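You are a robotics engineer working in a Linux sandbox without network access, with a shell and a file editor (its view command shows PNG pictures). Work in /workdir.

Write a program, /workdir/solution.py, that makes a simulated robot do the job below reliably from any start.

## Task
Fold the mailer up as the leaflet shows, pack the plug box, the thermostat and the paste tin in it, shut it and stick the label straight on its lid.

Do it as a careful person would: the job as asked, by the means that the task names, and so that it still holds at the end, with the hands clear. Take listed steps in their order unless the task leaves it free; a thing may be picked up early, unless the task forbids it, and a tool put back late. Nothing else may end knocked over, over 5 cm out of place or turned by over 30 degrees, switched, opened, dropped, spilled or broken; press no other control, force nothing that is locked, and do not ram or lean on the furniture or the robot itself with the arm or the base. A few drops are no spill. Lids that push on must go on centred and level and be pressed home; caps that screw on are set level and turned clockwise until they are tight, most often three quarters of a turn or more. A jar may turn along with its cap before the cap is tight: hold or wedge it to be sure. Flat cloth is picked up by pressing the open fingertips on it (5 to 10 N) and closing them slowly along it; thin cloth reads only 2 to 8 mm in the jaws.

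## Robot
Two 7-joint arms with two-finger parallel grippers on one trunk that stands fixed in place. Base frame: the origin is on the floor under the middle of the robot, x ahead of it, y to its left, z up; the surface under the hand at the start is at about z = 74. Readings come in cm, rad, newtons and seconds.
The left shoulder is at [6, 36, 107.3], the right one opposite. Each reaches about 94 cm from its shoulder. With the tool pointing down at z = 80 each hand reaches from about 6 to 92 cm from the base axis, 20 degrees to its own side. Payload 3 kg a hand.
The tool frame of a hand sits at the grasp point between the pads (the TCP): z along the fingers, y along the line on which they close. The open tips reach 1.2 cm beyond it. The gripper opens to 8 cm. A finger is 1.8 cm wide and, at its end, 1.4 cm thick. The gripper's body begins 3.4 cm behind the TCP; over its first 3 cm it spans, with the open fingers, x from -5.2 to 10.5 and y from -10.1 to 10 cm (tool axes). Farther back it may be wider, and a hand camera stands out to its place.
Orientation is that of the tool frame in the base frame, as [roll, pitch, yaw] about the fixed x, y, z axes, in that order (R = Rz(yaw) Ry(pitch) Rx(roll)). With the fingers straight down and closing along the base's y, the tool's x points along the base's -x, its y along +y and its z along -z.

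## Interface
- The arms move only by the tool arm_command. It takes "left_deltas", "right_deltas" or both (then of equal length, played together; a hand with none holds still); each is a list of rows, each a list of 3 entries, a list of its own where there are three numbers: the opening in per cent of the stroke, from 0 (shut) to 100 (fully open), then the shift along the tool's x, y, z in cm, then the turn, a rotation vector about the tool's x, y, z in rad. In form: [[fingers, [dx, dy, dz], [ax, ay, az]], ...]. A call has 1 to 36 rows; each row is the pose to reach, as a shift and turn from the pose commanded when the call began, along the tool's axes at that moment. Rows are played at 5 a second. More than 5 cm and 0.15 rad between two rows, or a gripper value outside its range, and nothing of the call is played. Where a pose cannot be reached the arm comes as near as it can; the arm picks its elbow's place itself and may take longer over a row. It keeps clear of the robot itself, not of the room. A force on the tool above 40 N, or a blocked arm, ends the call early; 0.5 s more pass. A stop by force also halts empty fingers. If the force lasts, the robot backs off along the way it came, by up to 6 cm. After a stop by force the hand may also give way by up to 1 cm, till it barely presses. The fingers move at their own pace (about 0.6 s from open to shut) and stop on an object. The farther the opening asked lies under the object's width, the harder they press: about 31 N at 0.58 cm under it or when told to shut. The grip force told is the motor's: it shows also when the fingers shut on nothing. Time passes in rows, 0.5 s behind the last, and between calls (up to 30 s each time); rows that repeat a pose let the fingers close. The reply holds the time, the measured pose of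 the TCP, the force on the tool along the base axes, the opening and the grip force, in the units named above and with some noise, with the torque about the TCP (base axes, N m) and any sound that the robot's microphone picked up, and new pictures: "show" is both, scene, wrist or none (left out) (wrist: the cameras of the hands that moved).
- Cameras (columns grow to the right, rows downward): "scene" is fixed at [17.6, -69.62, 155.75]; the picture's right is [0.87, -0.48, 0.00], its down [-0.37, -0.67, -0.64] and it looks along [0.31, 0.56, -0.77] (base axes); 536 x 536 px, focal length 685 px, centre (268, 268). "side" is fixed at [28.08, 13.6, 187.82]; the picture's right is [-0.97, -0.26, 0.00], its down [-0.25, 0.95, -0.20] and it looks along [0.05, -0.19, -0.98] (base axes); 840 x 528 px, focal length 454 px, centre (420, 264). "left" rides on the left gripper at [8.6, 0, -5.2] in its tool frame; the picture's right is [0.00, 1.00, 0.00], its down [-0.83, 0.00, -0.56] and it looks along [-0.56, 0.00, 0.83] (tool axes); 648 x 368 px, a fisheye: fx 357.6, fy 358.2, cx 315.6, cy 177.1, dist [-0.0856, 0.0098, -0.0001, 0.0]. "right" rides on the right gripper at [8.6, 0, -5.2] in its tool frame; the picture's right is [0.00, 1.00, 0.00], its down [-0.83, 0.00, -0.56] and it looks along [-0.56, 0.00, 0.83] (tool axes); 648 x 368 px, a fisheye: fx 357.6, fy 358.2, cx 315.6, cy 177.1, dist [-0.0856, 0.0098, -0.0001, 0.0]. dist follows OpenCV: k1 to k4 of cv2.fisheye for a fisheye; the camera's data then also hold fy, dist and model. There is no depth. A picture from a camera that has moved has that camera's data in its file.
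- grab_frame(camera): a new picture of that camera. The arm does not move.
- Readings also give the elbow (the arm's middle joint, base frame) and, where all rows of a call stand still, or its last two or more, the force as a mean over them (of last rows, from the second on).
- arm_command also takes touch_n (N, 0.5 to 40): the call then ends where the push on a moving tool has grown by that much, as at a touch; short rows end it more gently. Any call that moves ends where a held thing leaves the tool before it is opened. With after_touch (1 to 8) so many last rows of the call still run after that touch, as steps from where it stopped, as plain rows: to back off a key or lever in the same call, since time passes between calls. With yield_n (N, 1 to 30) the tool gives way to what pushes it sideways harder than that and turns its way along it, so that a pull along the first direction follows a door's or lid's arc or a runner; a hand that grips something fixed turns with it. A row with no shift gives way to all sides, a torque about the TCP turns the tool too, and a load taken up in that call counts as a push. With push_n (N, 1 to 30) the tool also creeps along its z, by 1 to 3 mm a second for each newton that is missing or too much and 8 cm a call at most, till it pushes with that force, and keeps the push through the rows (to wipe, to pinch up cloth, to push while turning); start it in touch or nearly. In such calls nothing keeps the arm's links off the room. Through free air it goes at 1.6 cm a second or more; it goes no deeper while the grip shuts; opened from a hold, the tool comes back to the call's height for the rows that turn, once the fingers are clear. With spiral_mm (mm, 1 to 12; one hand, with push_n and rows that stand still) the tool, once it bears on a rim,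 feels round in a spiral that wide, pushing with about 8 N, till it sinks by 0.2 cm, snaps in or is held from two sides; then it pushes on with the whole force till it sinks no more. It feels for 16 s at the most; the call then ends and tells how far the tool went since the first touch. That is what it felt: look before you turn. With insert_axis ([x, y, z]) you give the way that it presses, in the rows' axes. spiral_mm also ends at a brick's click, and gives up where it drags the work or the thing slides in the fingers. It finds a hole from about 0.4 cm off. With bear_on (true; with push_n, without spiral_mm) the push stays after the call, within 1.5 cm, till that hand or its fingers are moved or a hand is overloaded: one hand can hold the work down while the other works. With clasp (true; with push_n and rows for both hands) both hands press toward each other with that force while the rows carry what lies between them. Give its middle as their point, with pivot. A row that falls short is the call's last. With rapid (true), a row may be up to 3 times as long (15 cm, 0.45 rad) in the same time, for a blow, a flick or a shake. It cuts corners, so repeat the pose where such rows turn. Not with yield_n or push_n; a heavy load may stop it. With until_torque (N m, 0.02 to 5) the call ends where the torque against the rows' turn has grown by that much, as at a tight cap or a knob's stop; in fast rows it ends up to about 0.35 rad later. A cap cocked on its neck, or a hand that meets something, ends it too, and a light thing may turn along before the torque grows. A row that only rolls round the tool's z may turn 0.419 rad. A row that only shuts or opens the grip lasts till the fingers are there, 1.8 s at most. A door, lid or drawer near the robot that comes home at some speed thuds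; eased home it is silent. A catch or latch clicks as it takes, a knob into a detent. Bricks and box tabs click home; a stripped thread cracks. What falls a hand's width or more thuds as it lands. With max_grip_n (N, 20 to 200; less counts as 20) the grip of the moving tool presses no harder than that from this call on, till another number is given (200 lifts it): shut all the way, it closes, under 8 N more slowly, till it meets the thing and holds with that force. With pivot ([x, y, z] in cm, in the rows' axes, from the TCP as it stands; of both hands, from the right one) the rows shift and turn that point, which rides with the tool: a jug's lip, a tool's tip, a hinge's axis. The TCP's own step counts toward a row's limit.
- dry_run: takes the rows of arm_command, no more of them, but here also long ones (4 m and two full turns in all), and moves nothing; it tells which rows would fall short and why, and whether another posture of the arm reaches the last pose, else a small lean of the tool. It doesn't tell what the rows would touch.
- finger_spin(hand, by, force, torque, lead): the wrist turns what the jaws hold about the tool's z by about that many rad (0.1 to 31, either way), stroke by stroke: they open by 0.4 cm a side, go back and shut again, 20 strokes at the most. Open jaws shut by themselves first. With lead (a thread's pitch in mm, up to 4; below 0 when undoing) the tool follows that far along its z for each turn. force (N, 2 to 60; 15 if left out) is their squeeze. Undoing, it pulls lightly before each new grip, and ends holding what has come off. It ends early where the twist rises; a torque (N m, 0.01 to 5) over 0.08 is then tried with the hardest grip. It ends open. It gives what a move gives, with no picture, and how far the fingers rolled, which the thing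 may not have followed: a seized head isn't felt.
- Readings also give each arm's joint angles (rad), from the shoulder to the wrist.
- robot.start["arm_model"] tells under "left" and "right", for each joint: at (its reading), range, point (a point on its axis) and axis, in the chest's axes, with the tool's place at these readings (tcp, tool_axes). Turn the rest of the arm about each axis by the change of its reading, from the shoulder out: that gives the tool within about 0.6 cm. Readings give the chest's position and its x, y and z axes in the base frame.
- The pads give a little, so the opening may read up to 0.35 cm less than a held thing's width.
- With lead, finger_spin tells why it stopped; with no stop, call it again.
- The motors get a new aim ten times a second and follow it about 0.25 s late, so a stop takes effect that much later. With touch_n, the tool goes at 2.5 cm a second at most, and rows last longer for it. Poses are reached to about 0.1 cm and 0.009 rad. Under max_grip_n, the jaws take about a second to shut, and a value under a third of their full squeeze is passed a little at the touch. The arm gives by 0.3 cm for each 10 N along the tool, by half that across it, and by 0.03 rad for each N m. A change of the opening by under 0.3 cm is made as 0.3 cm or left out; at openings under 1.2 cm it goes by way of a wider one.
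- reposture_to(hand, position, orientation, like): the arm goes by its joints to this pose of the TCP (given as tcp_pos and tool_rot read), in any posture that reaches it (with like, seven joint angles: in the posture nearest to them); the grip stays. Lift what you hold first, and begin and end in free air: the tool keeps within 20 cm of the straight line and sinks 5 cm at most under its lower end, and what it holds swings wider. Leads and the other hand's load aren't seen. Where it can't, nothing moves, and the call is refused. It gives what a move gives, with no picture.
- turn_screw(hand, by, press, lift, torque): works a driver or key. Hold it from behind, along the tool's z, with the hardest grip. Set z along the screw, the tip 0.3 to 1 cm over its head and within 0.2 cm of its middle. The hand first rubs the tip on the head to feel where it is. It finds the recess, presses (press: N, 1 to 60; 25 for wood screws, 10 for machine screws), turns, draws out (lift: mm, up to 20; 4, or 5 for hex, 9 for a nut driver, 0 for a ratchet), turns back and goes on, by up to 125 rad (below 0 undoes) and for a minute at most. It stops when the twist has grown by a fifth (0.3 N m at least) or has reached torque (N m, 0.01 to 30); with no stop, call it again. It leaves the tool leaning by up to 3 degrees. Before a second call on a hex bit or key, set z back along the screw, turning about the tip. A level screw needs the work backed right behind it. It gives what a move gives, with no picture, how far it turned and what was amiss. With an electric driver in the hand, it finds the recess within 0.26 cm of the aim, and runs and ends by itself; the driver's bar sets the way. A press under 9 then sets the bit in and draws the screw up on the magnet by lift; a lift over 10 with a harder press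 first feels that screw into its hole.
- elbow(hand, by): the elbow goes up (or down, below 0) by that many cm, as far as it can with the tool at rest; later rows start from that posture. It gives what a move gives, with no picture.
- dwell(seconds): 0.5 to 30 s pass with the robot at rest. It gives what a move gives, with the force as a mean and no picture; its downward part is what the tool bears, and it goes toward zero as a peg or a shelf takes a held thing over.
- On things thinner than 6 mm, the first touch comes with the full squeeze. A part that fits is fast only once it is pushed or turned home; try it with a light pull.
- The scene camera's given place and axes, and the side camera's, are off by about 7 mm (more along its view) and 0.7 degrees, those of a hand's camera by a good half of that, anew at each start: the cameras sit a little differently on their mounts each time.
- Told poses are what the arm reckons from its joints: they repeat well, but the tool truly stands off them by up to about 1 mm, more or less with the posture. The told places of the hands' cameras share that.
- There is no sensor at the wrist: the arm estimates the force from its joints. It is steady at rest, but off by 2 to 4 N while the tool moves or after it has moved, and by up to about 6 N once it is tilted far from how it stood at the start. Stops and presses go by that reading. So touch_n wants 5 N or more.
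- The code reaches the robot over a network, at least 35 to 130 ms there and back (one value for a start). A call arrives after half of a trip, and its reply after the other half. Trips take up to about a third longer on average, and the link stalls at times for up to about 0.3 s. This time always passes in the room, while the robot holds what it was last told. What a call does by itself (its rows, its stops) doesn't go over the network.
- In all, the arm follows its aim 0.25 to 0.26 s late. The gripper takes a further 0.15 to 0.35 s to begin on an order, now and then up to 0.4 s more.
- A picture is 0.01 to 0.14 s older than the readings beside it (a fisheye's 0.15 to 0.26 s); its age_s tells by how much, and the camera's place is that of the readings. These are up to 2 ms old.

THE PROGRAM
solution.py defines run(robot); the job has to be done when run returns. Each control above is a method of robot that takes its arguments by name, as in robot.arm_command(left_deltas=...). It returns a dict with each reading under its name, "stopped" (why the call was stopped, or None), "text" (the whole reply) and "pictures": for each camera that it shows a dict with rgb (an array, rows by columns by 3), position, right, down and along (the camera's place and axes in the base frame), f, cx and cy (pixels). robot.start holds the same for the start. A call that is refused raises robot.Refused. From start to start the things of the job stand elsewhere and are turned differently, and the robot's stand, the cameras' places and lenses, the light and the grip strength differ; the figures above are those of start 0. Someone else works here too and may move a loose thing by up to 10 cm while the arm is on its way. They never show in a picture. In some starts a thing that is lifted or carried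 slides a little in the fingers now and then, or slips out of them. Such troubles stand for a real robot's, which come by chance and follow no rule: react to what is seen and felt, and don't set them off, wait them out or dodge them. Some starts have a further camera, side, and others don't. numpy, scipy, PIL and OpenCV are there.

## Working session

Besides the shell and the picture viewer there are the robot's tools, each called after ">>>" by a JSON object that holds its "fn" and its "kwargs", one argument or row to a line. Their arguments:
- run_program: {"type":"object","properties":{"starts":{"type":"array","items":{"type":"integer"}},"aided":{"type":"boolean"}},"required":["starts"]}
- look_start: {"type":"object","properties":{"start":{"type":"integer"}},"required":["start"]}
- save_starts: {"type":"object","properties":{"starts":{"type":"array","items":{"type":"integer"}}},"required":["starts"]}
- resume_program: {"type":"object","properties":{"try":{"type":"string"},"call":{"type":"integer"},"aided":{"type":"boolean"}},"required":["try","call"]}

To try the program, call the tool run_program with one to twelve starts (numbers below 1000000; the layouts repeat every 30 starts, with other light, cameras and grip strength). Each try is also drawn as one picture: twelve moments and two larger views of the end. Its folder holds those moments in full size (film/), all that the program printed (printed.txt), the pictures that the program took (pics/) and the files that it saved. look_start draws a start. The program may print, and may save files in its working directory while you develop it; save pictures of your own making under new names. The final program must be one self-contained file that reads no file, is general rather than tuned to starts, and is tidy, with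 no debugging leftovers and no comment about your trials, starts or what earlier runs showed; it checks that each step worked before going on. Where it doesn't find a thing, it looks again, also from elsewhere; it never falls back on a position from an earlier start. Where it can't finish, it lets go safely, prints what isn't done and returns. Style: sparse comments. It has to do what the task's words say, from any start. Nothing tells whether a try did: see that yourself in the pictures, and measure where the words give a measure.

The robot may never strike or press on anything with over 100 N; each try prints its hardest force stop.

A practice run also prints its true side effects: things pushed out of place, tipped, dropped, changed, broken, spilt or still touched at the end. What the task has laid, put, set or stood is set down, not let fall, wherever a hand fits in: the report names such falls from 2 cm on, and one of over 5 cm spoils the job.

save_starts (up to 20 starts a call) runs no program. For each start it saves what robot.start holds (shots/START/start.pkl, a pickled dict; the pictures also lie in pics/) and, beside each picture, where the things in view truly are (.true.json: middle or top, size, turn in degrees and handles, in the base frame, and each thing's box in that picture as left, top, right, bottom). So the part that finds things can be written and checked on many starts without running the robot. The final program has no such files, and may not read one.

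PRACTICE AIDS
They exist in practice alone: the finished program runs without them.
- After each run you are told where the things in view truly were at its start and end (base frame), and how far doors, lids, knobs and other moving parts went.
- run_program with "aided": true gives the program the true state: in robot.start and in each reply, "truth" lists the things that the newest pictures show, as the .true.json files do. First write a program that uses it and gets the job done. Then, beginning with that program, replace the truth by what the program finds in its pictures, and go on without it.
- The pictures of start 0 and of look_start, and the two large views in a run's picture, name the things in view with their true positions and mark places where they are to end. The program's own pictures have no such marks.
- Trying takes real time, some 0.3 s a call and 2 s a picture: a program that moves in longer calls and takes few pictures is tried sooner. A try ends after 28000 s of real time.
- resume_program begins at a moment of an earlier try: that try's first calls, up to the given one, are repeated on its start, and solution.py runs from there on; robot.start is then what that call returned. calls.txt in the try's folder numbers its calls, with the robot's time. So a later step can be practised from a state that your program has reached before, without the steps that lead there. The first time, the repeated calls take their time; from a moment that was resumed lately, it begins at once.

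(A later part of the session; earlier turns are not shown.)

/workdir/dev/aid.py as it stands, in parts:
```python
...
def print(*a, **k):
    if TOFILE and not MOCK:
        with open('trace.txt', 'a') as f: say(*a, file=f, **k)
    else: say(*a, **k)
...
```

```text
truly, at the start (base frame, cm): mailer middle [52.1, -1.3, 74.1], turned -69.0 degrees; plug box middle [51.2, 26.1, 74.9], turned 0.0 degrees; mailer inside top [52.5, -1.2, 74.3], turned -69.0 degrees; thermostat middle [57.7, 35.6, 76.2], turned 90.0 degrees; paste tin middle [71.3, 21.0, 75.2], turned 77.0 degrees; label middle [61.7, -37.2, 81.5], turned -96.0 degrees; mailer right back ear middle [64.9, -9.0, 74.1], turned to 0.0 degrees (shut 90.0, open 0.0); mailer right wall top middle [57.9, -16.4, 74.1], turned to 0.0 degrees (shut 90.0, open 0.0); mailer right inner wall middle [59.1, -19.7, 74.1], turned to 0.0 degrees (shut 90.0, open 0.0); mailer right outer wall middle [56.6, -13.1, 74.1], turned to 0.0 degrees (shut 90.0, open 0.0); mailer right lid wing middle [73.4, -4.5, 74.1], turned to 0.0 degrees (shut 90.0, open 0.0); mailer right front ear middle [47.6, -15.6, 74.1], turned to -0.0 degrees (shut 90.0, open 0.0); mailer back wall middle [60.9, 2.1, 74.1], turned to -0.0 degrees (shut 90.0, open 0.0); label feeder middle [64.3, -37.5, 77.7], turned -96.0 degrees; mailer left lid wing middle [65.8, 15.3, 74.1], turned to 0.0 degrees (shut 90.0, open 0.0); mailer left inner wall middle [45.1, 17.1, 74.1], turned to 0.0 degrees (shut 90.0, open 0.0)
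truly, at the end (base frame, cm): mailer middle [53.2, 6.0, 74.1], turned -93.0 degrees; plug box middle [53.7, 9.1, 75.2], turned -2.0 degrees; mailer inside top [53.6, 5.9, 74.3], turned -93.0 degrees; thermostat middle [50.4, 4.4, 76.5], turned 88.0 degrees; paste tin middle [55.1, 2.8, 75.5], turned 75.0 degrees; label middle [53.6, 4.2, 80.7], turned -92.0 degrees; label feeder middle [64.3, -37.5, 77.7], turned -96.0 degrees; mailer left wall top middle [53.6, 15.0, 80.7], turned to 88.4 degrees (shut 90.0, open 0.0); mailer left front ear middle [50.2, 15.1, 77.3], turned to 89.5 degrees (shut 90.0, open 0.0); mailer left outer wall middle [53.6, 15.3, 77.4], turned to 89.6 degrees (shut 90.0, open 0.0); mailer left lid wing middle [53.7, 14.2, 78.0], turned to 89.1 degrees (shut 90.0, open 0.0); mailer left inner wall middle [53.6, 14.6, 77.5], turned to 90.9 degrees (shut 90.0, open 0.0); mailer left back ear middle [57.0, 14.8, 77.3], turned to 89.5 degrees (shut 90.0, open 0.0)
truly, parts that move: mailer right back ear turns from 90 (shut) to 0 (open) degrees: 0 at the start, 0 to 138.1 on the way, 89.5 at the end; mailer right wall top turns from 90 (shut) to 0 (open) degrees: 0 at the start, 0 to 97.7 on the way, 89.7 at the end; mailer right inner wall turns from 90 (shut) to 0 (open) degrees: 0 at the start, 0 to 108.9 on the way, 89.7 at the end; mailer right outer wall turns from 90 (shut) to 0 (open) degrees: 0 at the start, -0.1 to 90.4 on the way, 89.6 at the end; mailer right lid wing turns from 90 (shut) to 0 (open) degrees: 0 at the start, -0.6 to 149.9 on the way, 89.1 at the end; mailer right front ear turns from 90 (shut) to 0 (open) degrees: -0 at the start, -4.7 to 140.9 on the way, 89.5 at the end; mailer back wall turns from 90 (shut)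 to 0 (open) degrees: -0 at the start, -0 to 91 on the way, 90.4 at the end; mailer left lid wing turns from 90 (shut) to 0 (open) degrees: 0 at the start, 0 to 151.2 on the way, 89.1 at the end
The mailer is folded, packed, shut and labelled.

start 131: the program ran to its end; ended at 1348 s after 591 calls; force stops 1, the hardest at 40 N; side effects: none; picture: runs/128_start131/film.png
truly, at the start (base frame, cm): mailer middle [69.6, 12.1, 74.1], turned 127.0 degrees; plug box middle [53.7, 35.0, 74.9], turned 54.0 degrees; mailer inside top [69.3, 11.8, 74.3], turned 127.0 degrees; thermostat middle [46.1, 22.6, 76.2], turned -25.0 degrees; paste tin middle [67.9, 43.4, 75.2], turned 96.0 degrees; label middle [70.1, -28.5, 81.5], turned -91.0 degrees; mailer right inner wall middle [57.8, 27.9, 74.1], turned to 0.0 degrees (shut 90.0, open 0.0); mailer right wall top middle [59.9, 25.0, 74.1], turned to 0.0 degrees (shut 90.0, open 0.0); mailer right back ear middle [55.1, 15.9, 74.1], turned to 0.0 degrees (shut 90.0, open 0.0); mailer right outer wall middle [62.1, 22.2, 74.1], turned to 0.0 degrees (shut 90.0, open 0.0); mailer left lid wing middle [61.0, -7.6, 74.1], turned to 0.0 degrees (shut 90.0, open 0.0); mailer right lid wing middle [48.3, 9.4, 74.1], turned to 0.0 degrees (shut 90.0, open 0.0); mailer left back ear middle [69.2, -2.9, 74.1], turned to 0.0 degrees (shut 90.0, open 0.0); mailer right front ear middle [70.0, 27.0, 74.1], turned to -0.0 degrees (shut 90.0, open 0.0); label feeder middle [72.7, -28.5, 77.7], turned -91.0 degrees; mailer lid middle [54.7, 0.9, 74.1], turned to -0.0 degrees (shut 90.0, open 0.0)
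truly, at the end (base frame, cm): mailer middle [52.8, 7.1, 74.1], turned -90.0 degrees; plug box middle [53.2, 10.4, 75.2], turned 1.0 degrees; mailer inside top [53.2, 7.1, 74.3], turned -90.0 degrees; thermostat middle [50.1, 5.7, 76.5], turned -26.0 degrees; paste tin middle [54.9, 4.3, 75.5], turned 93.0 degrees; label middle [52.6, 5.2, 80.6], turned -90.0 degrees; mailer left wall top middle [52.9, 16.2, 80.7], turned to 89.3 degrees (shut 90.0, open 0.0); mailer left front ear middle [49.5, 16.2, 77.3], turned to 89.5 degrees (shut 90.0, open 0.0); mailer left outer wall middle [52.9, 16.5, 77.4], turned to 89.6 degrees (shut 90.0, open 0.0); mailer left lid wing middle [53.0, 15.4, 78.0], turned to 89.1 degrees (shut 90.0, open 0.0); mailer left inner wall middle [52.9, 15.8, 77.5], turned to 90.1 degrees (shut 90.0, open 0.0); mailer left back ear middle [56.2, 16.1, 77.2], turned to 89.6 degrees (shut 90.0, open 0.0)
truly, parts that move: mailer right inner wall turns from 90 (shut) to 0 (open) degrees: 0 at the start, 0 to 100.8 on the way, 89.2 at the end; mailer right wall top turns from 90 (shut) to 0 (open) degrees: 0 at the start, 0 to 97.8 on the way, 90.2 at the end; mailer right back ear turns from 90 (shut) to 0 (open) degrees: 0 at the start, 0 to 140 on the way, 89.6 at the end; mailer right outer wall turns from 90 (shut) to 0 (open) degrees: 0 at the start, -0.1 to 90.4 on the way, 89.6 at the end; mailer left lid wing turns from 90 (shut) to 0 (open) degrees: 0 at the start, -0.1 to 150 on the way, 89.1 at the end; mailer right lid wing turns from 90 (shut) to 0 (open) degrees: 0 at the start, 0 to 150.9 on the way, 89.4 at the end; mailer left back ear turns from 90 (shut) to 0 (open) degrees: 0 at the start, 0 to 139.2 on the way, 89.6 at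 the end; mailer right front ear turns from 90 (shut) to 0 (open) degrees: -0 at the start, -0.6 to 144.7 on the way, 89.5 at the end
The mailer is folded, packed, shut and labelled.

start 134: the program ran to its end; ended at 1241 s after 537 calls; force stops 1, the hardest at 40 N; side effects: none; picture: runs/128_start134/film.png
truly, at the start (base frame, cm): mailer middle [51.5, 17.2, 74.1], turned -80.0 degrees; plug box middle [44.7, 52.3, 74.9], turned -94.0 degrees; mailer inside top [51.9, 17.2, 74.3], turned -80.0 degrees; thermostat middle [54.2, 49.8, 76.2], turned 6.0 degrees; paste tin middle [66.9, 38.1, 75.2], turned 41.0 degrees; label middle [47.5, -24.0, 81.5], turned -126.0 degrees; mailer right inner wall middle [54.7, -2.3, 74.1], turned to 0.0 degrees (shut 90.0, open 0.0); mailer right wall top middle [54.2, 1.2, 74.1], turned to 0.0 degrees (shut 90.0, open 0.0); mailer left inner wall middle [48.2, 36.6, 74.1], turned to 0.0 degrees (shut 90.0, open 0.0); mailer right outer wall middle [53.6, 4.7, 74.1], turned to 0.0 degrees (shut 90.0, open 0.0); mailer left wall top middle [48.8, 33.1, 74.1], turned to 0.0 degrees (shut 90.0, open 0.0); mailer right front ear middle [44.3, 4.1, 74.1], turned to -0.0 degrees (shut 90.0, open 0.0); mailer right back ear middle [62.6, 7.1, 74.1], turned to 0.0 degrees (shut 90.0, open 0.0); mailer left outer wall middle [49.4, 29.6, 74.1], turned to 0.0 degrees (shut 90.0, open 0.0); label feeder middle [49.6, -25.5, 77.7], turned -126.0 degrees; mailer left front ear middle [40.4, 27.2, 74.1], turned to -0.0 degrees (shut 90.0, open 0.0)
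truly, at the end (base frame, cm): mailer middle [51.4, 21.4, 74.1], turned -90.0 degrees; plug box middle [52.0, 24.8, 75.2], turned -179.0 degrees; mailer inside top [51.8, 21.4, 74.3], turned -90.0 degrees; thermostat middle [48.7, 19.9, 76.5], turned 10.0 degrees; paste tin middle [53.4, 18.7, 75.5], turned 39.0 degrees; label middle [51.2, 19.4, 80.6], turned -90.0 degrees; mailer left wall top middle [51.4, 30.5, 80.6], turned to 91.3 degrees (shut 90.0, open 0.0); mailer left front ear middle [48.0, 30.5, 77.3], turned to 89.5 degrees (shut 90.0, open 0.0); mailer left lid wing middle [51.5, 29.7, 78.0], turned to 89.1 degrees (shut 90.0, open 0.0); mailer left outer wall middle [51.4, 30.8, 77.4], turned to 89.6 degrees (shut 90.0, open 0.0); mailer left inner wall middle [51.4, 30.1, 77.4], turned to 88.1 degrees (shut 90.0, open 0.0); label feeder middle [49.6, -25.5, 77.7], turned -126.0 degrees; mailer left back ear middle [54.8, 30.5, 77.2], turned to 89.6 degrees (shut 90.0, open 0.0); mailer lid middle [51.5, 21.4, 80.4], turned to 91.5 degrees (shut 90.0, open 0.0); mailer front wall middle [45.3, 21.4, 77.4], turned to 89.5 degrees (shut 90.0, open 0.0); mailer tuck flap middle [45.6, 21.4, 77.3], turned to 88.1 degrees (shut 90.0, open 0.0)
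truly, parts that move: mailer right inner wall turns from 90 (shut) to 0 (open) degrees: 0 at the start, 0 to 100.3 on the way, 88.2 at the end; mailer right wall top turns from 90 (shut) to 0 (open) degrees: 0 at the start, 0 to 97.3 on the way, 91.1 at the end; mailer left inner wall turns from 90 (shut) to 0 (open) degrees: 0 at the start, 0 to 100.3 on the way, 88.1 at the end; mailer right outer wall turns from 90 (shut) to 0 (open) degrees: 0 at the start, 0 to 90.4 on the way, 89.6 at the end; mailer left wall top turns from 90 (shut) to 0 (open) degrees: 0 at the start, 0 to 98 on the way, 91.3 at the end; mailer right front ear turns from 90 (shut) to 0 (open) degrees: -0 at the start, -4.5 to 143.4 on the way, 89.5 at the end; mailer right back ear turns from 90 (shut) to 0 (open) degrees: 0 at the start, 0 to 142.2 on the way, 89.6 at the end; mailer left outer wall turns from 90 (shut) to 0 (open) degrees: 0 at the start, 0 to 90.4 on the way, 89.6 at the end
The mailer is folded, packed, shut and labelled.

start 135: the program ran to its end; ended at 1292 s after 566 calls; force stops 5, the hardest at 40 N; side effects: none; picture: runs/128_start135/film.png
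truly, at the start (base frame, cm): mailer middle [54.0, -5.3, 74.1], turned -83.0 degrees; plug box middle [47.8, 32.7, 74.9], turned -22.0 degrees; mailer inside top [54.4, -5.3, 74.3], turned -83.0 degrees; thermostat middle [82.0, 23.6, 76.2], turned 160.0 degrees; paste tin middle [58.5, 25.8, 75.2], turned 167.0 degrees; label middle [64.7, -35.7, 81.5], turned -121.0 degrees; mailer right outer wall middle [55.5, -17.8, 74.1], turned to 0.0 degrees (shut 90.0, open 0.0); mailer right front ear middle [46.2, -18.1, 74.1], turned to -0.0 degrees (shut 90.0, open 0.0); mailer front wall middle [44.7, -6.4, 74.1], turned to 0.0 degrees (shut 90.0, open 0.0); mailer right wall top middle [56.0, -21.4, 74.1], turned to 0.0 degrees (shut 90.0, open 0.0); mailer right inner wall middle [56.4, -24.9, 74.1], turned to 0.0 degrees (shut 90.0, open 0.0); mailer right back ear middle [64.6, -15.9, 74.1], turned to 0.0 degrees (shut 90.0, open 0.0); mailer left inner wall middle [51.6, 14.3, 74.1], turned to 0.0 degrees (shut 90.0, open 0.0); mailer back wall middle [63.4, -4.2, 74.1], turned to -0.0 degrees (shut 90.0, open 0.0); mailer left wall top middle [52.1, 10.8, 74.1], turned to 0.0 degrees (shut 90.0, open 0.0); mailer left front ear middle [43.4, 5.2, 74.1], turned to -0.0 degrees (shut 90.0, open 0.0)
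truly, at the end (base frame, cm): mailer middle [50.7, 6.1, 74.1], turned -90.0 degrees; plug box middle [51.3, 9.2, 75.2], turned 1.0 degrees; mailer inside top [51.1, 6.1, 74.3], turned -90.0 degrees; thermostat middle [48.0, 4.6, 76.5], turned 161.0 degrees; paste tin middle [52.8, 3.1, 75.5], turned 167.0 degrees; label middle [51.0, 4.2, 80.6], turned -89.0 degrees; mailer left wall top middle [50.7, 15.1, 80.7], turned to 88.8 degrees (shut 90.0, open 0.0); label feeder middle [66.9, -37.0, 77.7], turned -121.0 degrees; mailer left front ear middle [47.3, 15.1, 77.3], turned to 89.5 degrees (shut 90.0, open 0.0); mailer left outer wall middle [50.7, 15.5, 77.4], turned to 89.6 degrees (shut 90.0, open 0.0); mailer left lid wing middle [50.8, 14.4, 78.0], turned to 89.1 degrees (shut 90.0, open 0.0); mailer left inner wall middle [50.7, 14.8, 77.5], turned to 90.6 degrees (shut 90.0, open 0.0); mailer left back ear middle [54.1, 15.1, 77.2], turned to 89.6 degrees (shut 90.0, open 0.0)
truly, parts that move: mailer right outer wall turns from 90 (shut) to 0 (open) degrees: 0 at the start, -0.1 to 90.4 on the way, 89.6 at the end; mailer right front ear turns from 90 (shut) to 0 (open) degrees: -0 at the start, -7.5 to 142.1 on the way, 89.5 at the end; mailer front wall turns from 90 (shut) to 0 (open) degrees: 0 at the start, 0 to 138.5 on the way, 89.5 at the end; mailer right wall top turns from 90 (shut) to 0 (open) degrees: 0 at the start, 0 to 97.6 on the way, 90.7 at the end; mailer right inner wall turns from 90 (shut) to 0 (open) degrees: 0 at the start, -0.1 to 102.1 on the way, 88.7 at the end; mailer right back ear turns from 90 (shut) to 0 (open) degrees: 0 at the start, 0 to 139.9 on the way, 89.6 at the end; mailer left inner wall turns from 90 (shut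) to 0 (open) degrees: 0 at the start, 0 to 108.9 on the way, 90.6 at the end; mailer back wall turns from 90 (shut) to 0 (open) degrees: -0 at the start, -0 to 91.1 on the way, 90.7 at the end
The mailer is folded, packed, shut and labelled.

start 136: the program ran to its end; ended at 1270 s after 532 calls; force stops 1, the hardest at 40 N; side effects: none; picture: runs/128_start136/film.png
truly, at the start (base frame, cm): mailer middle [51.2, 4.2, 74.1], turned -101.0 degrees; plug box middle [51.7, 35.8, 74.9], turned 155.0 degrees; mailer inside top [51.6, 4.1, 74.3], turned -101.0 degrees; thermostat middle [74.5, 27.9, 76.2], turned 159.0 degrees; paste tin middle [50.9, 51.5, 75.2], turned 101.0 degrees; label middle [66.3, -21.6, 81.5], turned -101.0 degrees; mailer right wall top middle [48.1, -11.7, 74.1], turned to 0.0 degrees (shut 90.0, open 0.0); mailer right outer wall middle [48.8, -8.2, 74.1], turned to 0.0 degrees (shut 90.0, open 0.0); mailer right inner wall middle [47.4, -15.2, 74.1], turned to 0.0 degrees (shut 90.0, open 0.0); mailer right back ear middle [58.0, -9.1, 74.1], turned to 0.0 degrees (shut 90.0, open 0.0); mailer right front ear middle [39.8, -5.6, 74.1], turned to -0.0 degrees (shut 90.0, open 0.0); label feeder middle [68.8, -22.1, 77.7], turned -101.0 degrees; mailer back wall middle [60.4, 2.4, 74.1], turned to -0.0 degrees (shut 90.0, open 0.0); mailer right lid wing middle [67.5, -9.8, 74.1], turned to 0.0 degrees (shut 90.0, open 0.0); mailer front wall middle [42.0, 5.9, 74.1], turned to 0.0 degrees (shut 90.0, open 0.0); mailer lid middle [69.5, 0.6, 74.1], turned to -0.0 degrees (shut 90.0, open 0.0)
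truly, at the end (base frame, cm): mailer middle [53.1, 14.9, 74.1], turned -90.0 degrees; plug box middle [53.7, 18.0, 75.2], turned -180.0 degrees; mailer inside top [53.5, 14.9, 74.3], turned -90.0 degrees; thermostat middle [50.4, 13.4, 76.5], turned 160.0 degrees; paste tin middle [55.3, 11.9, 75.5], turned 100.0 degrees; label middle [53.4, 13.3, 80.6], turned -89.0 degrees; mailer left wall top middle [53.1, 23.9, 80.7], turned to 90.4 degrees (shut 90.0, open 0.0); mailer left front ear middle [49.7, 23.9, 77.3], turned to 89.5 degrees (shut 90.0, open 0.0); mailer left outer wall middle [53.1, 24.2, 77.4], turned to 89.6 degrees (shut 90.0, open 0.0); mailer left lid wing middle [53.2, 23.1, 78.0], turned to 89.1 degrees (shut 90.0, open 0.0); mailer left inner wall middle [53.1, 23.5, 77.4], turned to 89.0 degrees (shut 90.0, open 0.0); mailer left back ear middle [56.5, 23.9, 77.2], turned to 89.5 degrees (shut 90.0, open 0.0); mailer lid middle [53.2, 14.9, 80.4], turned to 91.5 degrees (shut 90.0, open 0.0); mailer front wall middle [46.9, 14.9, 77.4], turned to 89.5 degrees (shut 90.0, open 0.0); mailer tuck flap middle [47.3, 14.9, 77.3], turned to 88.1 degrees (shut 90.0, open 0.0)
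truly, parts that move: mailer right wall top turns from 90 (shut) to 0 (open) degrees: 0 at the start, 0 to 97.5 on the way, 90.7 at the end; mailer right outer wall turns from 90 (shut) to 0 (open) degrees: 0 at the start, -0.1 to 90.4 on the way, 89.6 at the end; mailer right inner wall turns from 90 (shut) to 0 (open) degrees: 0 at the start, 0 to 102.4 on the way, 88.6 at the end; mailer right back ear turns from 90 (shut) to 0 (open) degrees: 0 at the start, 0 to 138.9 on the way, 89.5 at the end; mailer right front ear turns from 90 (shut) to 0 (open) degrees: -0 at the start, -0 to 142.9 on the way, 89.5 at the end; mailer back wall turns from 90 (shut) to 0 (open) degrees: -0 at the start, -0 to 91.1 on the way, 90.5 at the end; mailer right lid wing turns from 90 (shut) to 0 (open) degrees: 0 at the start, 0 to 147.4 on the way, 89.1 at the end; mailer front wall turns from 90 (shut) to 0 (open) degrees: 0 at the start, 0 to 134 on the way, 89.5 at the end
The mailer is folded, packed, shut and labelled.

start 137: the program ran to its end; ended at 1435 s after 635 calls; force stops 1, the hardest at 40 N; side effects: none; picture: runs/128_start137/film.png
truly, at the start (base frame, cm): mailer middle [65.0, 17.1, 74.1], turned 114.0 degrees; plug box middle [40.6, 37.4, 74.9], turned 97.0 degrees; mailer inside top [64.6, 16.9, 74.3], turned 114.0 degrees; thermostat middle [53.7, 47.5, 76.2], turned -62.0 degrees; paste tin middle [72.3, 50.7, 75.2], turned 118.0 degrees; label middle [53.8, -18.9, 81.5], turned -99.0 degrees; mailer left back ear middle [61.4, 2.6, 74.1], turned to 0.0 degrees (shut 90.0, open 0.0); mailer left wall top middle [71.7, 2.4, 74.1], turned to 0.0 degrees (shut 90.0, open 0.0); mailer left inner wall middle [73.1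, -0.8, 74.1], turned to 0.0 degrees (shut 90.0, open 0.0); mailer left outer wall middle [70.2, 5.6, 74.1], turned to 0.0 degrees (shut 90.0, open 0.0); mailer left lid wing middle [52.3, -0.3, 74.1], turned to 0.0 degrees (shut 90.0, open 0.0); label feeder middle [56.4, -19.3, 77.7], turned -99.0 degrees; mailer left front ear middle [78.3, 10.2, 74.1], turned to -0.0 degrees (shut 90.0, open 0.0); mailer back wall middle [56.4, 13.2, 74.1], turned to -0.0 degrees (shut 90.0, open 0.0); mailer right inner wall middle [56.8, 35.1, 74.1], turned to 0.0 degrees (shut 90.0, open 0.0); mailer lid middle [48.0, 9.4, 74.1], turned to -0.0 degrees (shut 90.0, open 0.0)
truly, at the end (base frame, cm): mailer middle [50.1, 26.7, 74.1], turned -93.0 degrees; plug box middle [50.7, 29.9, 75.2], turned 177.0 degrees; mailer inside top [50.5, 26.7, 74.3], turned -93.0 degrees; thermostat middle [47.2, 25.2, 76.5], turned -65.0 degrees; paste tin middle [52.1, 23.6, 75.5], turned 114.0 degrees; label middle [50.2, 24.8, 80.6], turned -93.0 degrees; mailer left wall top middle [50.6, 35.7, 80.6], turned to 91.1 degrees (shut 90.0, open 0.0); mailer left front ear middle [47.2, 35.9, 77.3], turned to 89.5 degrees (shut 90.0, open 0.0); mailer left lid wing middle [50.7, 34.9, 78.0], turned to 89.1 degrees (shut 90.0, open 0.0); mailer left outer wall middle [50.6, 36.1, 77.4], turned to 89.6 degrees (shut 90.0, open 0.0); mailer left inner wall middle [50.6, 35.3, 77.4], turned to 88.3 degrees (shut 90.0, open 0.0); mailer lid middle [50.2, 26.7, 80.4], turned to 91.5 degrees (shut 90.0, open 0.0); mailer left back ear middle [54.0, 35.5, 77.2], turned to 89.5 degrees (shut 90.0, open 0.0); mailer front wall middle [44.0, 27.1, 77.4], turned to 89.5 degrees (shut 90.0, open 0.0);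 mailer tuck flap middle [44.3, 27.0, 77.3], turned to 88.1 degrees (shut 90.0, open 0.0); mailer back wall middle [56.2, 26.4, 77.4], turned to 90.5 degrees (shut 90.0, open 0.0)
truly, parts that move: mailer left back ear turns from 90 (shut) to 0 (open) degrees: 0 at the start, 0 to 141.3 on the way, 89.5 at the end; mailer left wall top turns from 90 (shut) to 0 (open) degrees: 0 at the start, 0 to 98 on the way, 91.1 at the end; mailer left inner wall turns from 90 (shut) to 0 (open) degrees: 0 at the start, 0 to 100.7 on the way, 88.3 at the end; mailer left outer wall turns from 90 (shut) to 0 (open) degrees: 0 at the start, -0.1 to 90.4 on the way, 89.6 at the end; mailer left lid wing turns from 90 (shut) to 0 (open) degrees: 0 at the start, 0 to 149.4 on the way, 89.1 at the end; mailer left front ear turns from 90 (shut) to 0 (open) degrees: -0 at the start, -3.7 to 142.8 on the way, 89.5 at the end; mailer back wall turns from 90 (shut) to 0 (open) degrees: -0 at the start, -0 to 91.1 on the way, 90.5 at the end; mailer right inner wall turns from 90 (shut) to 0 (open) degrees: 0 at the start, 0 to 100.2 on the way, 88.6 at the end
The mailer is folded, packed, shut and labelled.

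start 138: the program ran to its end; ended at 1368 s after 604 calls; force stops 0; side effects: none; picture: runs/128_start138/film.png
truly, at the start (base frame, cm): mailer middle [56.1, 9.5, 74.1], turned 133.0 degrees; plug box middle [45.2, 37.1, 74.9], turned -75.0 degrees; mailer inside top [55.8, 9.2, 74.3], turned 133.0 degrees; thermostat middle [71.9, 34.0, 76.2], turned 100.0 degrees; paste tin middle [53.9, 32.9, 75.2], turned -116.0 degrees; label middle [69.3, -35.1, 81.5], turned -52.0 degrees; mailer left lid wing middle [49.6, -11.1, 74.1], turned to 0.0 degrees (shut 90.0, open 0.0); mailer lid middle [42.4, -3.2, 74.1], turned to -0.0 degrees (shut 90.0, open 0.0); mailer back wall middle [49.2, 3.0, 74.1], turned to -0.0 degrees (shut 90.0, open 0.0); mailer left back ear middle [57.3, -5.4, 74.1], turned to 0.0 degrees (shut 90.0, open 0.0); mailer right front ear middle [54.8, 24.4, 74.1], turned to -0.0 degrees (shut 90.0, open 0.0); mailer tuck flap middle [35.9, -9.3, 74.1], turned to -0.0 degrees (shut 90.0, open 0.0); mailer right lid wing middle [35.1, 4.5, 74.1], turned to 0.0 degrees (shut 90.0, open 0.0); mailer left outer wall middle [64.6, 0.2, 74.1], turned to 0.0 degrees (shut 90.0, open 0.0); mailer right inner wall middle [42.6, 23.9, 74.1], turned to 0.0 degrees (shut 90.0, open 0.0); mailer right back ear middle [41.3, 11.8, 74.1], turned to 0.0 degrees (shut 90.0, open 0.0)
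truly, at the end (base frame, cm): mailer middle [50.7, 6.3, 74.1], turned -87.0 degrees; plug box middle [50.9, 9.6, 75.2], turned 3.0 degrees; thermostat middle [48.0, 4.6, 76.5], turned 105.0 degrees; paste tin middle [52.9, 3.5, 75.5], turned -65.0 degrees; label middle [50.9, 4.5, 80.6], turned -88.0 degrees; mailer left wall top middle [50.3, 15.4, 80.7], turned to 89.5 degrees (shut 90.0, open 0.0); mailer left front ear middle [46.8, 15.2, 77.3], turned to 89.5 degrees (shut 90.0, open 0.0); mailer left outer wall middle [50.2, 15.7, 77.4], turned to 89.6 degrees (shut 90.0, open 0.0); mailer left lid wing middle [50.4, 14.6, 78.0], turned to 89.1 degrees (shut 90.0, open 0.0); mailer left inner wall middle [50.3, 15.0, 77.5], turned to 89.9 degrees (shut 90.0, open 0.0); mailer left back ear middle [53.6, 15.5, 77.2], turned to 89.5 degrees (shut 90.0, open 0.0); label feeder middle [71.4, -33.5, 77.7], turned -52.0 degrees
truly, parts that move: mailer left lid wing turns from 90 (shut) to 0 (open) degrees: 0 at the start, 0 to 147.8 on the way, 89.1 at the end; mailer lid turns from 90 (shut) to 0 (open) degrees: -0 at the start, -28.9 to 91.5 on the way, 91.5 at the end; mailer back wall turns from 90 (shut) to 0 (open) degrees: -0 at the start, -0 to 91 on the way, 90.6 at the end; mailer left back ear turns from 90 (shut) to 0 (open) degrees: 0 at the start, 0 to 137.7 on the way, 89.5 at the end; mailer right front ear turns from 90 (shut) to 0 (open) degrees: -0 at the start, -4.7 to 143.9 on the way, 89.5 at the end; mailer tuck flap turns from 90 (shut) to 0 (open) degrees: -0 at the start, -0.5 to 123.7 on the way, 88.1 at the end; mailer right lid wing turns from 90 (shut) to 0 (open) degrees: 0 at the start, 0 to 149.4 on the way, 89.1 at the end;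 mailer left outer wall turns from 90 (shut) to 0 (open) degrees: 0 at the start, 0 to 90.4 on the way, 89.6 at the end
The mailer is folded, packed, shut and labelled.

start 139: the program ran to its end; ended at 1297 s after 560 calls; force stops 0; side effects: none; picture: runs/128_start139/film.png
truly, at the start (base frame, cm): mailer middle [44.8, 2.9, 74.1], turned -119.0 degrees; plug box middle [48.0, 37.7, 74.9], turned -90.0 degrees; mailer inside top [45.2, 2.7, 74.3], turned -119.0 degrees; thermostat middle [44.2, 25.7, 76.2], turned 87.0 degrees; paste tin middle [57.0, 41.9, 75.2], turned -62.0 degrees; label middle [54.5, -37.6, 81.5], turned -71.0 degrees; mailer right lid wing middle [56.0, -15.5, 74.1], turned to 0.0 degrees (shut 90.0, open 0.0); mailer lid middle [61.1, -6.2, 74.1], turned to -0.0 degrees (shut 90.0, open 0.0); mailer right back ear middle [47.2, -11.9, 74.1], turned to 0.0 degrees (shut 90.0, open 0.0); mailer tuck flap middle [68.8, -10.6, 74.1], turned to -0.0 degrees (shut 90.0, open 0.0); mailer back wall middle [53.1, -1.7, 74.1], turned to -0.0 degrees (shut 90.0, open 0.0); label feeder middle [57.0, -36.7, 77.7], turned -71.0 degrees; mailer left lid wing middle [66.4, 3.0, 74.1], turned to 0.0 degrees (shut 90.0, open 0.0); mailer right outer wall middle [38.7, -8.1, 74.1], turned to 0.0 degrees (shut 90.0, open 0.0); mailer left inner wall middle [54.5, 20.1, 74.1], turned to 0.0 degrees (shut 90.0, open 0.0); mailer right wall top middle [36.9, -11.2, 74.1], turned to 0.0 degrees (shut 90.0, open 0.0)
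truly, at the end (base frame, cm): mailer middle [46.0, 6.7, 74.1], turned -88.0 degrees; plug box middle [46.4, 9.9, 75.2], turned -178.0 degrees; mailer inside top [46.4, 6.7, 74.3], turned -88.0 degrees; thermostat middle [43.4, 4.9, 76.5], turned 94.0 degrees; paste tin middle [48.1, 3.9, 75.5], turned -61.0 degrees; label middle [45.8, 4.7, 80.6], turned -89.0 degrees; label feeder middle [57.0, -36.7, 77.7], turned -71.0 degrees; mailer left wall top middle [45.8, 15.7, 80.7], turned to 88.9 degrees (shut 90.0, open 0.0); mailer left outer wall middle [45.8, 16.0, 77.4], turned to 89.6 degrees (shut 90.0, open 0.0); mailer left front ear middle [42.3, 15.6, 77.3], turned to 89.5 degrees (shut 90.0, open 0.0); mailer left lid wing middle [45.9, 14.9, 78.0], turned to 89.1 degrees (shut 90.0, open 0.0); mailer left inner wall middle [45.8, 15.3, 77.5], turned to 90.4 degrees (shut 90.0, open 0.0); mailer left back ear middle [49.1, 15.8, 77.2], turned to 89.6 degrees (shut 90.0, open 0.0)
truly, parts that move: mailer right lid wing turns from 90 (shut) to 0 (open) degrees: 0 at the start, -0.3 to 149.9 on the way, 89.1 at the end; mailer lid turns from 90 (shut) to 0 (open) degrees: -0 at the start, -33 to 91.5 on the way, 91.5 at the end; mailer right back ear turns from 90 (shut) to 0 (open) degrees: 0 at the start, -0.1 to 140 on the way, 89.6 at the end; mailer tuck flap turns from 90 (shut) to 0 (open) degrees: -0 at the start, -0 to 119.9 on the way, 88.1 at the end; mailer back wall turns from 90 (shut) to 0 (open) degrees: -0 at the start, -0 to 91.2 on the way, 90.7 at the end; mailer left lid wing turns from 90 (shut) to 0 (open) degrees: 0 at the start, 0 to 149.1 on the way, 89.1 at the end; mailer right outer wall turns from 90 (shut) to 0 (open) degrees: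 0 at the start, -0.1 to 90.4 on the way, 89.6 at the end; mailer left inner wall turns from 90 (shut) to 0 (open) degrees: 0 at the start, 0 to 109.3 on the way, 90.4 at the end
The mailer is folded, packed, shut and labelled.

start 140: the program ran to its end; ended at 1267 s after 540 calls; force stops 2, the hardest at 40 N; side effects: none; picture: runs/128_start140/film.png
truly, at the start (base frame, cm): mailer middle [53.3, -0.4, 74.1], turned -65.0 degrees; plug box middle [56.5, 40.7, 74.9], turned -70.0 degrees; mailer inside top [53.7, -0.2, 74.3], turned -65.0 degrees; thermostat middle [38.4, 20.6, 76.2], turned -67.0 degrees; paste tin middle [59.1, 29.5, 75.2], turned 144.0 degrees; label middle [51.2, -37.4, 81.5], turned -73.0 degrees; mailer right inner wall middle [61.5, -18.3, 74.1], turned to 0.0 degrees (shut 90.0, open 0.0); mailer right wall top middle [60.1, -15.1, 74.1], turned to 0.0 degrees (shut 90.0, open 0.0); mailer right outer wall middle [58.6, -11.9, 74.1], turned to 0.0 degrees (shut 90.0, open 0.0); mailer right back ear middle [66.6, -7.2, 74.1], turned to 0.0 degrees (shut 90.0, open 0.0); mailer right front ear middle [49.8, -15.0, 74.1], turned to -0.0 degrees (shut 90.0, open 0.0); mailer right lid wing middle [74.8, -2.3, 74.1], turned to 0.0 degrees (shut 90.0, open 0.0); label feeder middle [53.6, -36.7, 77.7], turned -73.0 degrees; mailer back wall middle [61.9, 3.5, 74.1], turned to -0.0 degrees (shut 90.0, open 0.0); mailer left inner wall middle [45.1, 17.5, 74.1], turned to 0.0 degrees (shut 90.0, open 0.0); mailer left lid wing middle [65.9, 17.0, 74.1], turned to 0.0 degrees (shut 90.0, open 0.0)
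truly, at the end (base frame, cm): mailer middle [50.2, 8.6, 74.1], turned -90.0 degrees; plug box middle [50.4, 11.9, 75.2], turned 0.0 degrees; mailer inside top [50.6, 8.6, 74.3], turned -90.0 degrees; thermostat middle [47.3, 7.1, 76.5], turned -67.0 degrees; paste tin middle [52.1, 5.6, 75.5], turned 144.0 degrees; label middle [50.2, 6.6, 80.6], turned -91.0 degrees; label feeder middle [53.6, -36.7, 77.7], turned -73.0 degrees; mailer left wall top middle [50.2, 17.6, 80.7], turned to 89.6 degrees (shut 90.0, open 0.0); mailer left front ear middle [46.8, 17.6, 77.3], turned to 89.5 degrees (shut 90.0, open 0.0); mailer left outer wall middle [50.2, 17.9, 77.4], turned to 89.6 degrees (shut 90.0, open 0.0); mailer left lid wing middle [50.3, 16.8, 78.0], turned to 89.1 degrees (shut 90.0, open 0.0); mailer left inner wall middle [50.2, 17.2, 77.5], turned to 89.8 degrees (shut 90.0, open 0.0); mailer left back ear middle [53.6, 17.5, 77.2], turned to 89.6 degrees (shut 90.0, open 0.0); mailer lid middle [50.2, 8.6, 80.4], turned to 91.5 degrees (shut 90.0, open 0.0)
truly, parts that move: mailer right inner wall turns from 90 (shut) to 0 (open) degrees: 0 at the start, 0 to 111.3 on the way, 90.1 at the end; mailer right wall top turns from 90 (shut) to 0 (open) degrees: 0 at the start, 0 to 97.8 on the way, 89.3 at the end; mailer right outer wall turns from 90 (shut) to 0 (open) degrees: 0 at the start, -0.1 to 90.4 on the way, 89.6 at the end; mailer right back ear turns from 90 (shut) to 0 (open) degrees: 0 at the start, 0 to 139.9 on the way, 89.6 at the end; mailer right front ear turns from 90 (shut) to 0 (open) degrees: -0 at the start, -2.1 to 143.9 on the way, 89.5 at the end; mailer right lid wing turns from 90 (shut) to 0 (open) degrees: 0 at the start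, 0 to 149.2 on the way, 89.1 at the end; mailer back wall turns from 90 (shut) to 0 (open) degrees: -0 at the start, -0.1 to 91.1 on the way, 90.7 at the end; mailer left inner wall turns from 90 (shut) to 0 (open) degrees: 0 at the start, 0 to 108.4 on the way, 89.8 at the end
The mailer is folded, packed, shut and labelled.
```

```bash
cd /workdir; cmp solution.py bak/solution_127.py && cmp solution.py runs/128_start140/solution.py && echo same; python - <<'E'
import cv2, numpy as np, glob, re
S=(123,124,125,126,131,134,135,136,137,138,139,140)
ims=[]; extra=[]
for s in S:
    fs=sorted(glob.glob(f'runs/128_start{s}/pics/*.png'))
    im=cv2.imread([f for f in fs if 'left' in f][-1])[25:245,170:400]; im=cv2.resize(im,(216,206)); cv2.putText(im,str(s),(5,18),0,.6,(0,255,255),2); ims.append(im)
    k=''.join(re.sub(r'.*_(.)\w*\.png',r'\1',f) for f in fs)
    a=k.index('rrrrrr')+6; b=k.index('rr',a); print(s,b-a,k[b:])
    if b-a>8:
        row=[]
        for f in fs[a+2:b]:
            im=cv2.resize(cv2.imread(f),(216,123)); cv2.putText(im,f'{s} '+f.split('/')[-1][:3],(5,18),0,.5,(0,255,255),2); row.append(im)
        while len(row)%6: row.append(row[0]*0)
        extra+=[np.hstack(row[i:i+6]) for i in range(0,len(row),6)]
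cv2.imwrite('pics/lab.png',np.vstack([np.hstack(ims[i:i+6]) for i in (0,6)]+extra))
E
```

```text
same
123 8 rrlllllllrll
124 8 rrlllllllrll
125 8 rrlllllllrll
126 8 rrlllllllrll
131 10 rrlllllllrll
134 8 rrlllllllrll
135 8 rrlllllllrll
136 8 rrlllllllrll
137 8 rrlllllllrll
138 11 rrlllllllrll
139 10 rrlllllllrll
140 8 rrlllllllrll
```

View /workdir/pics/lab.png

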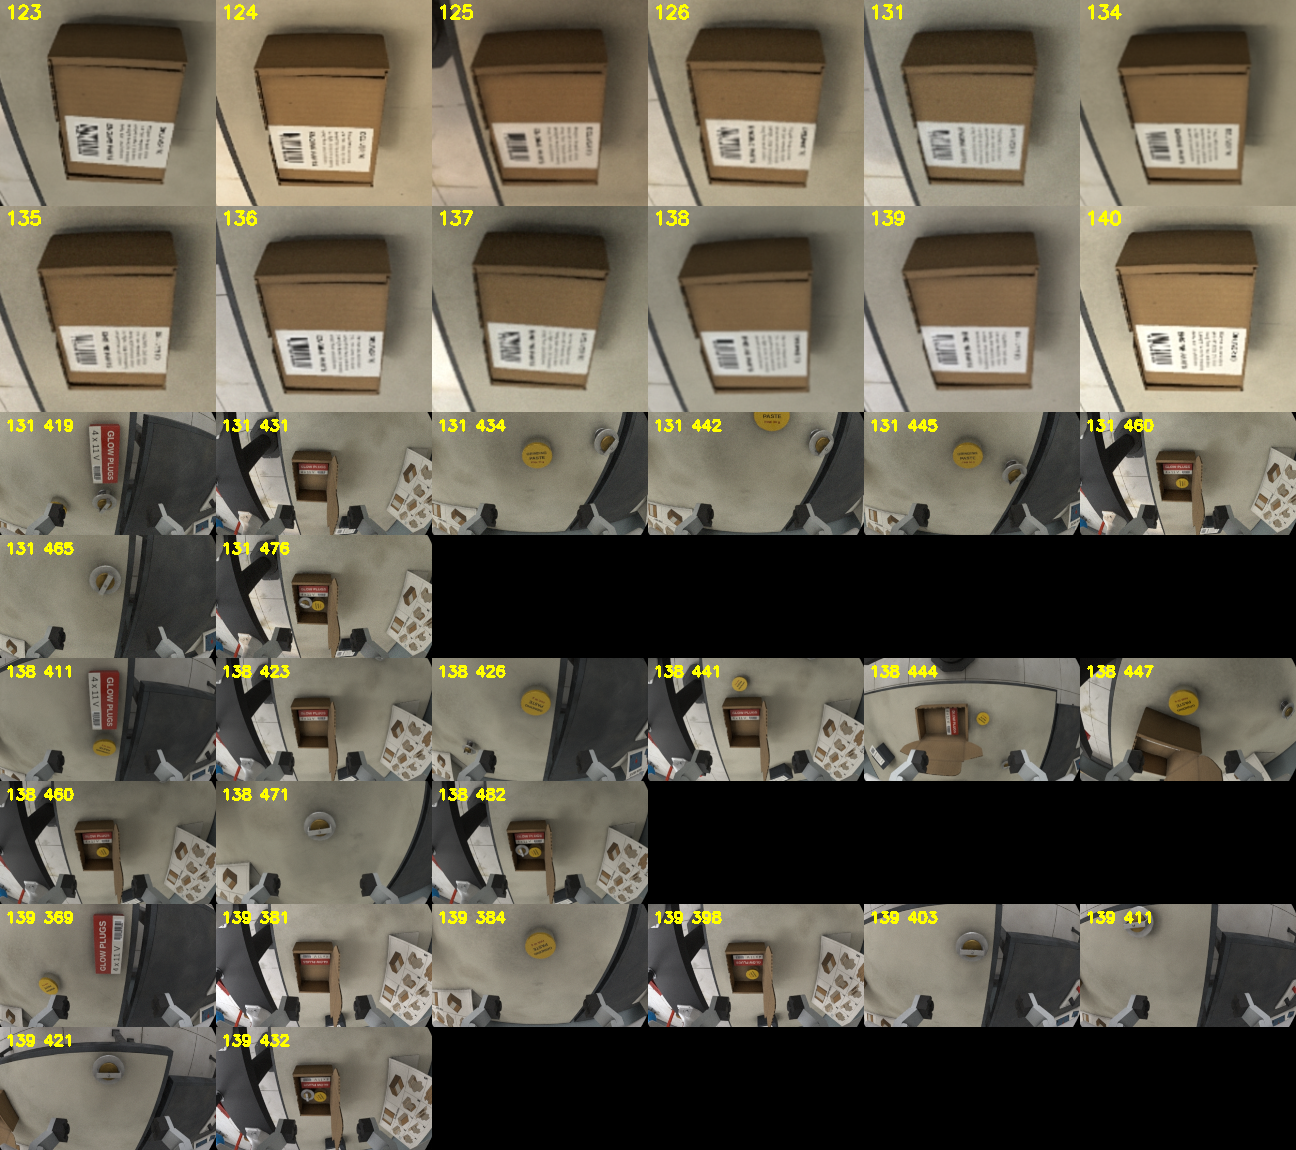

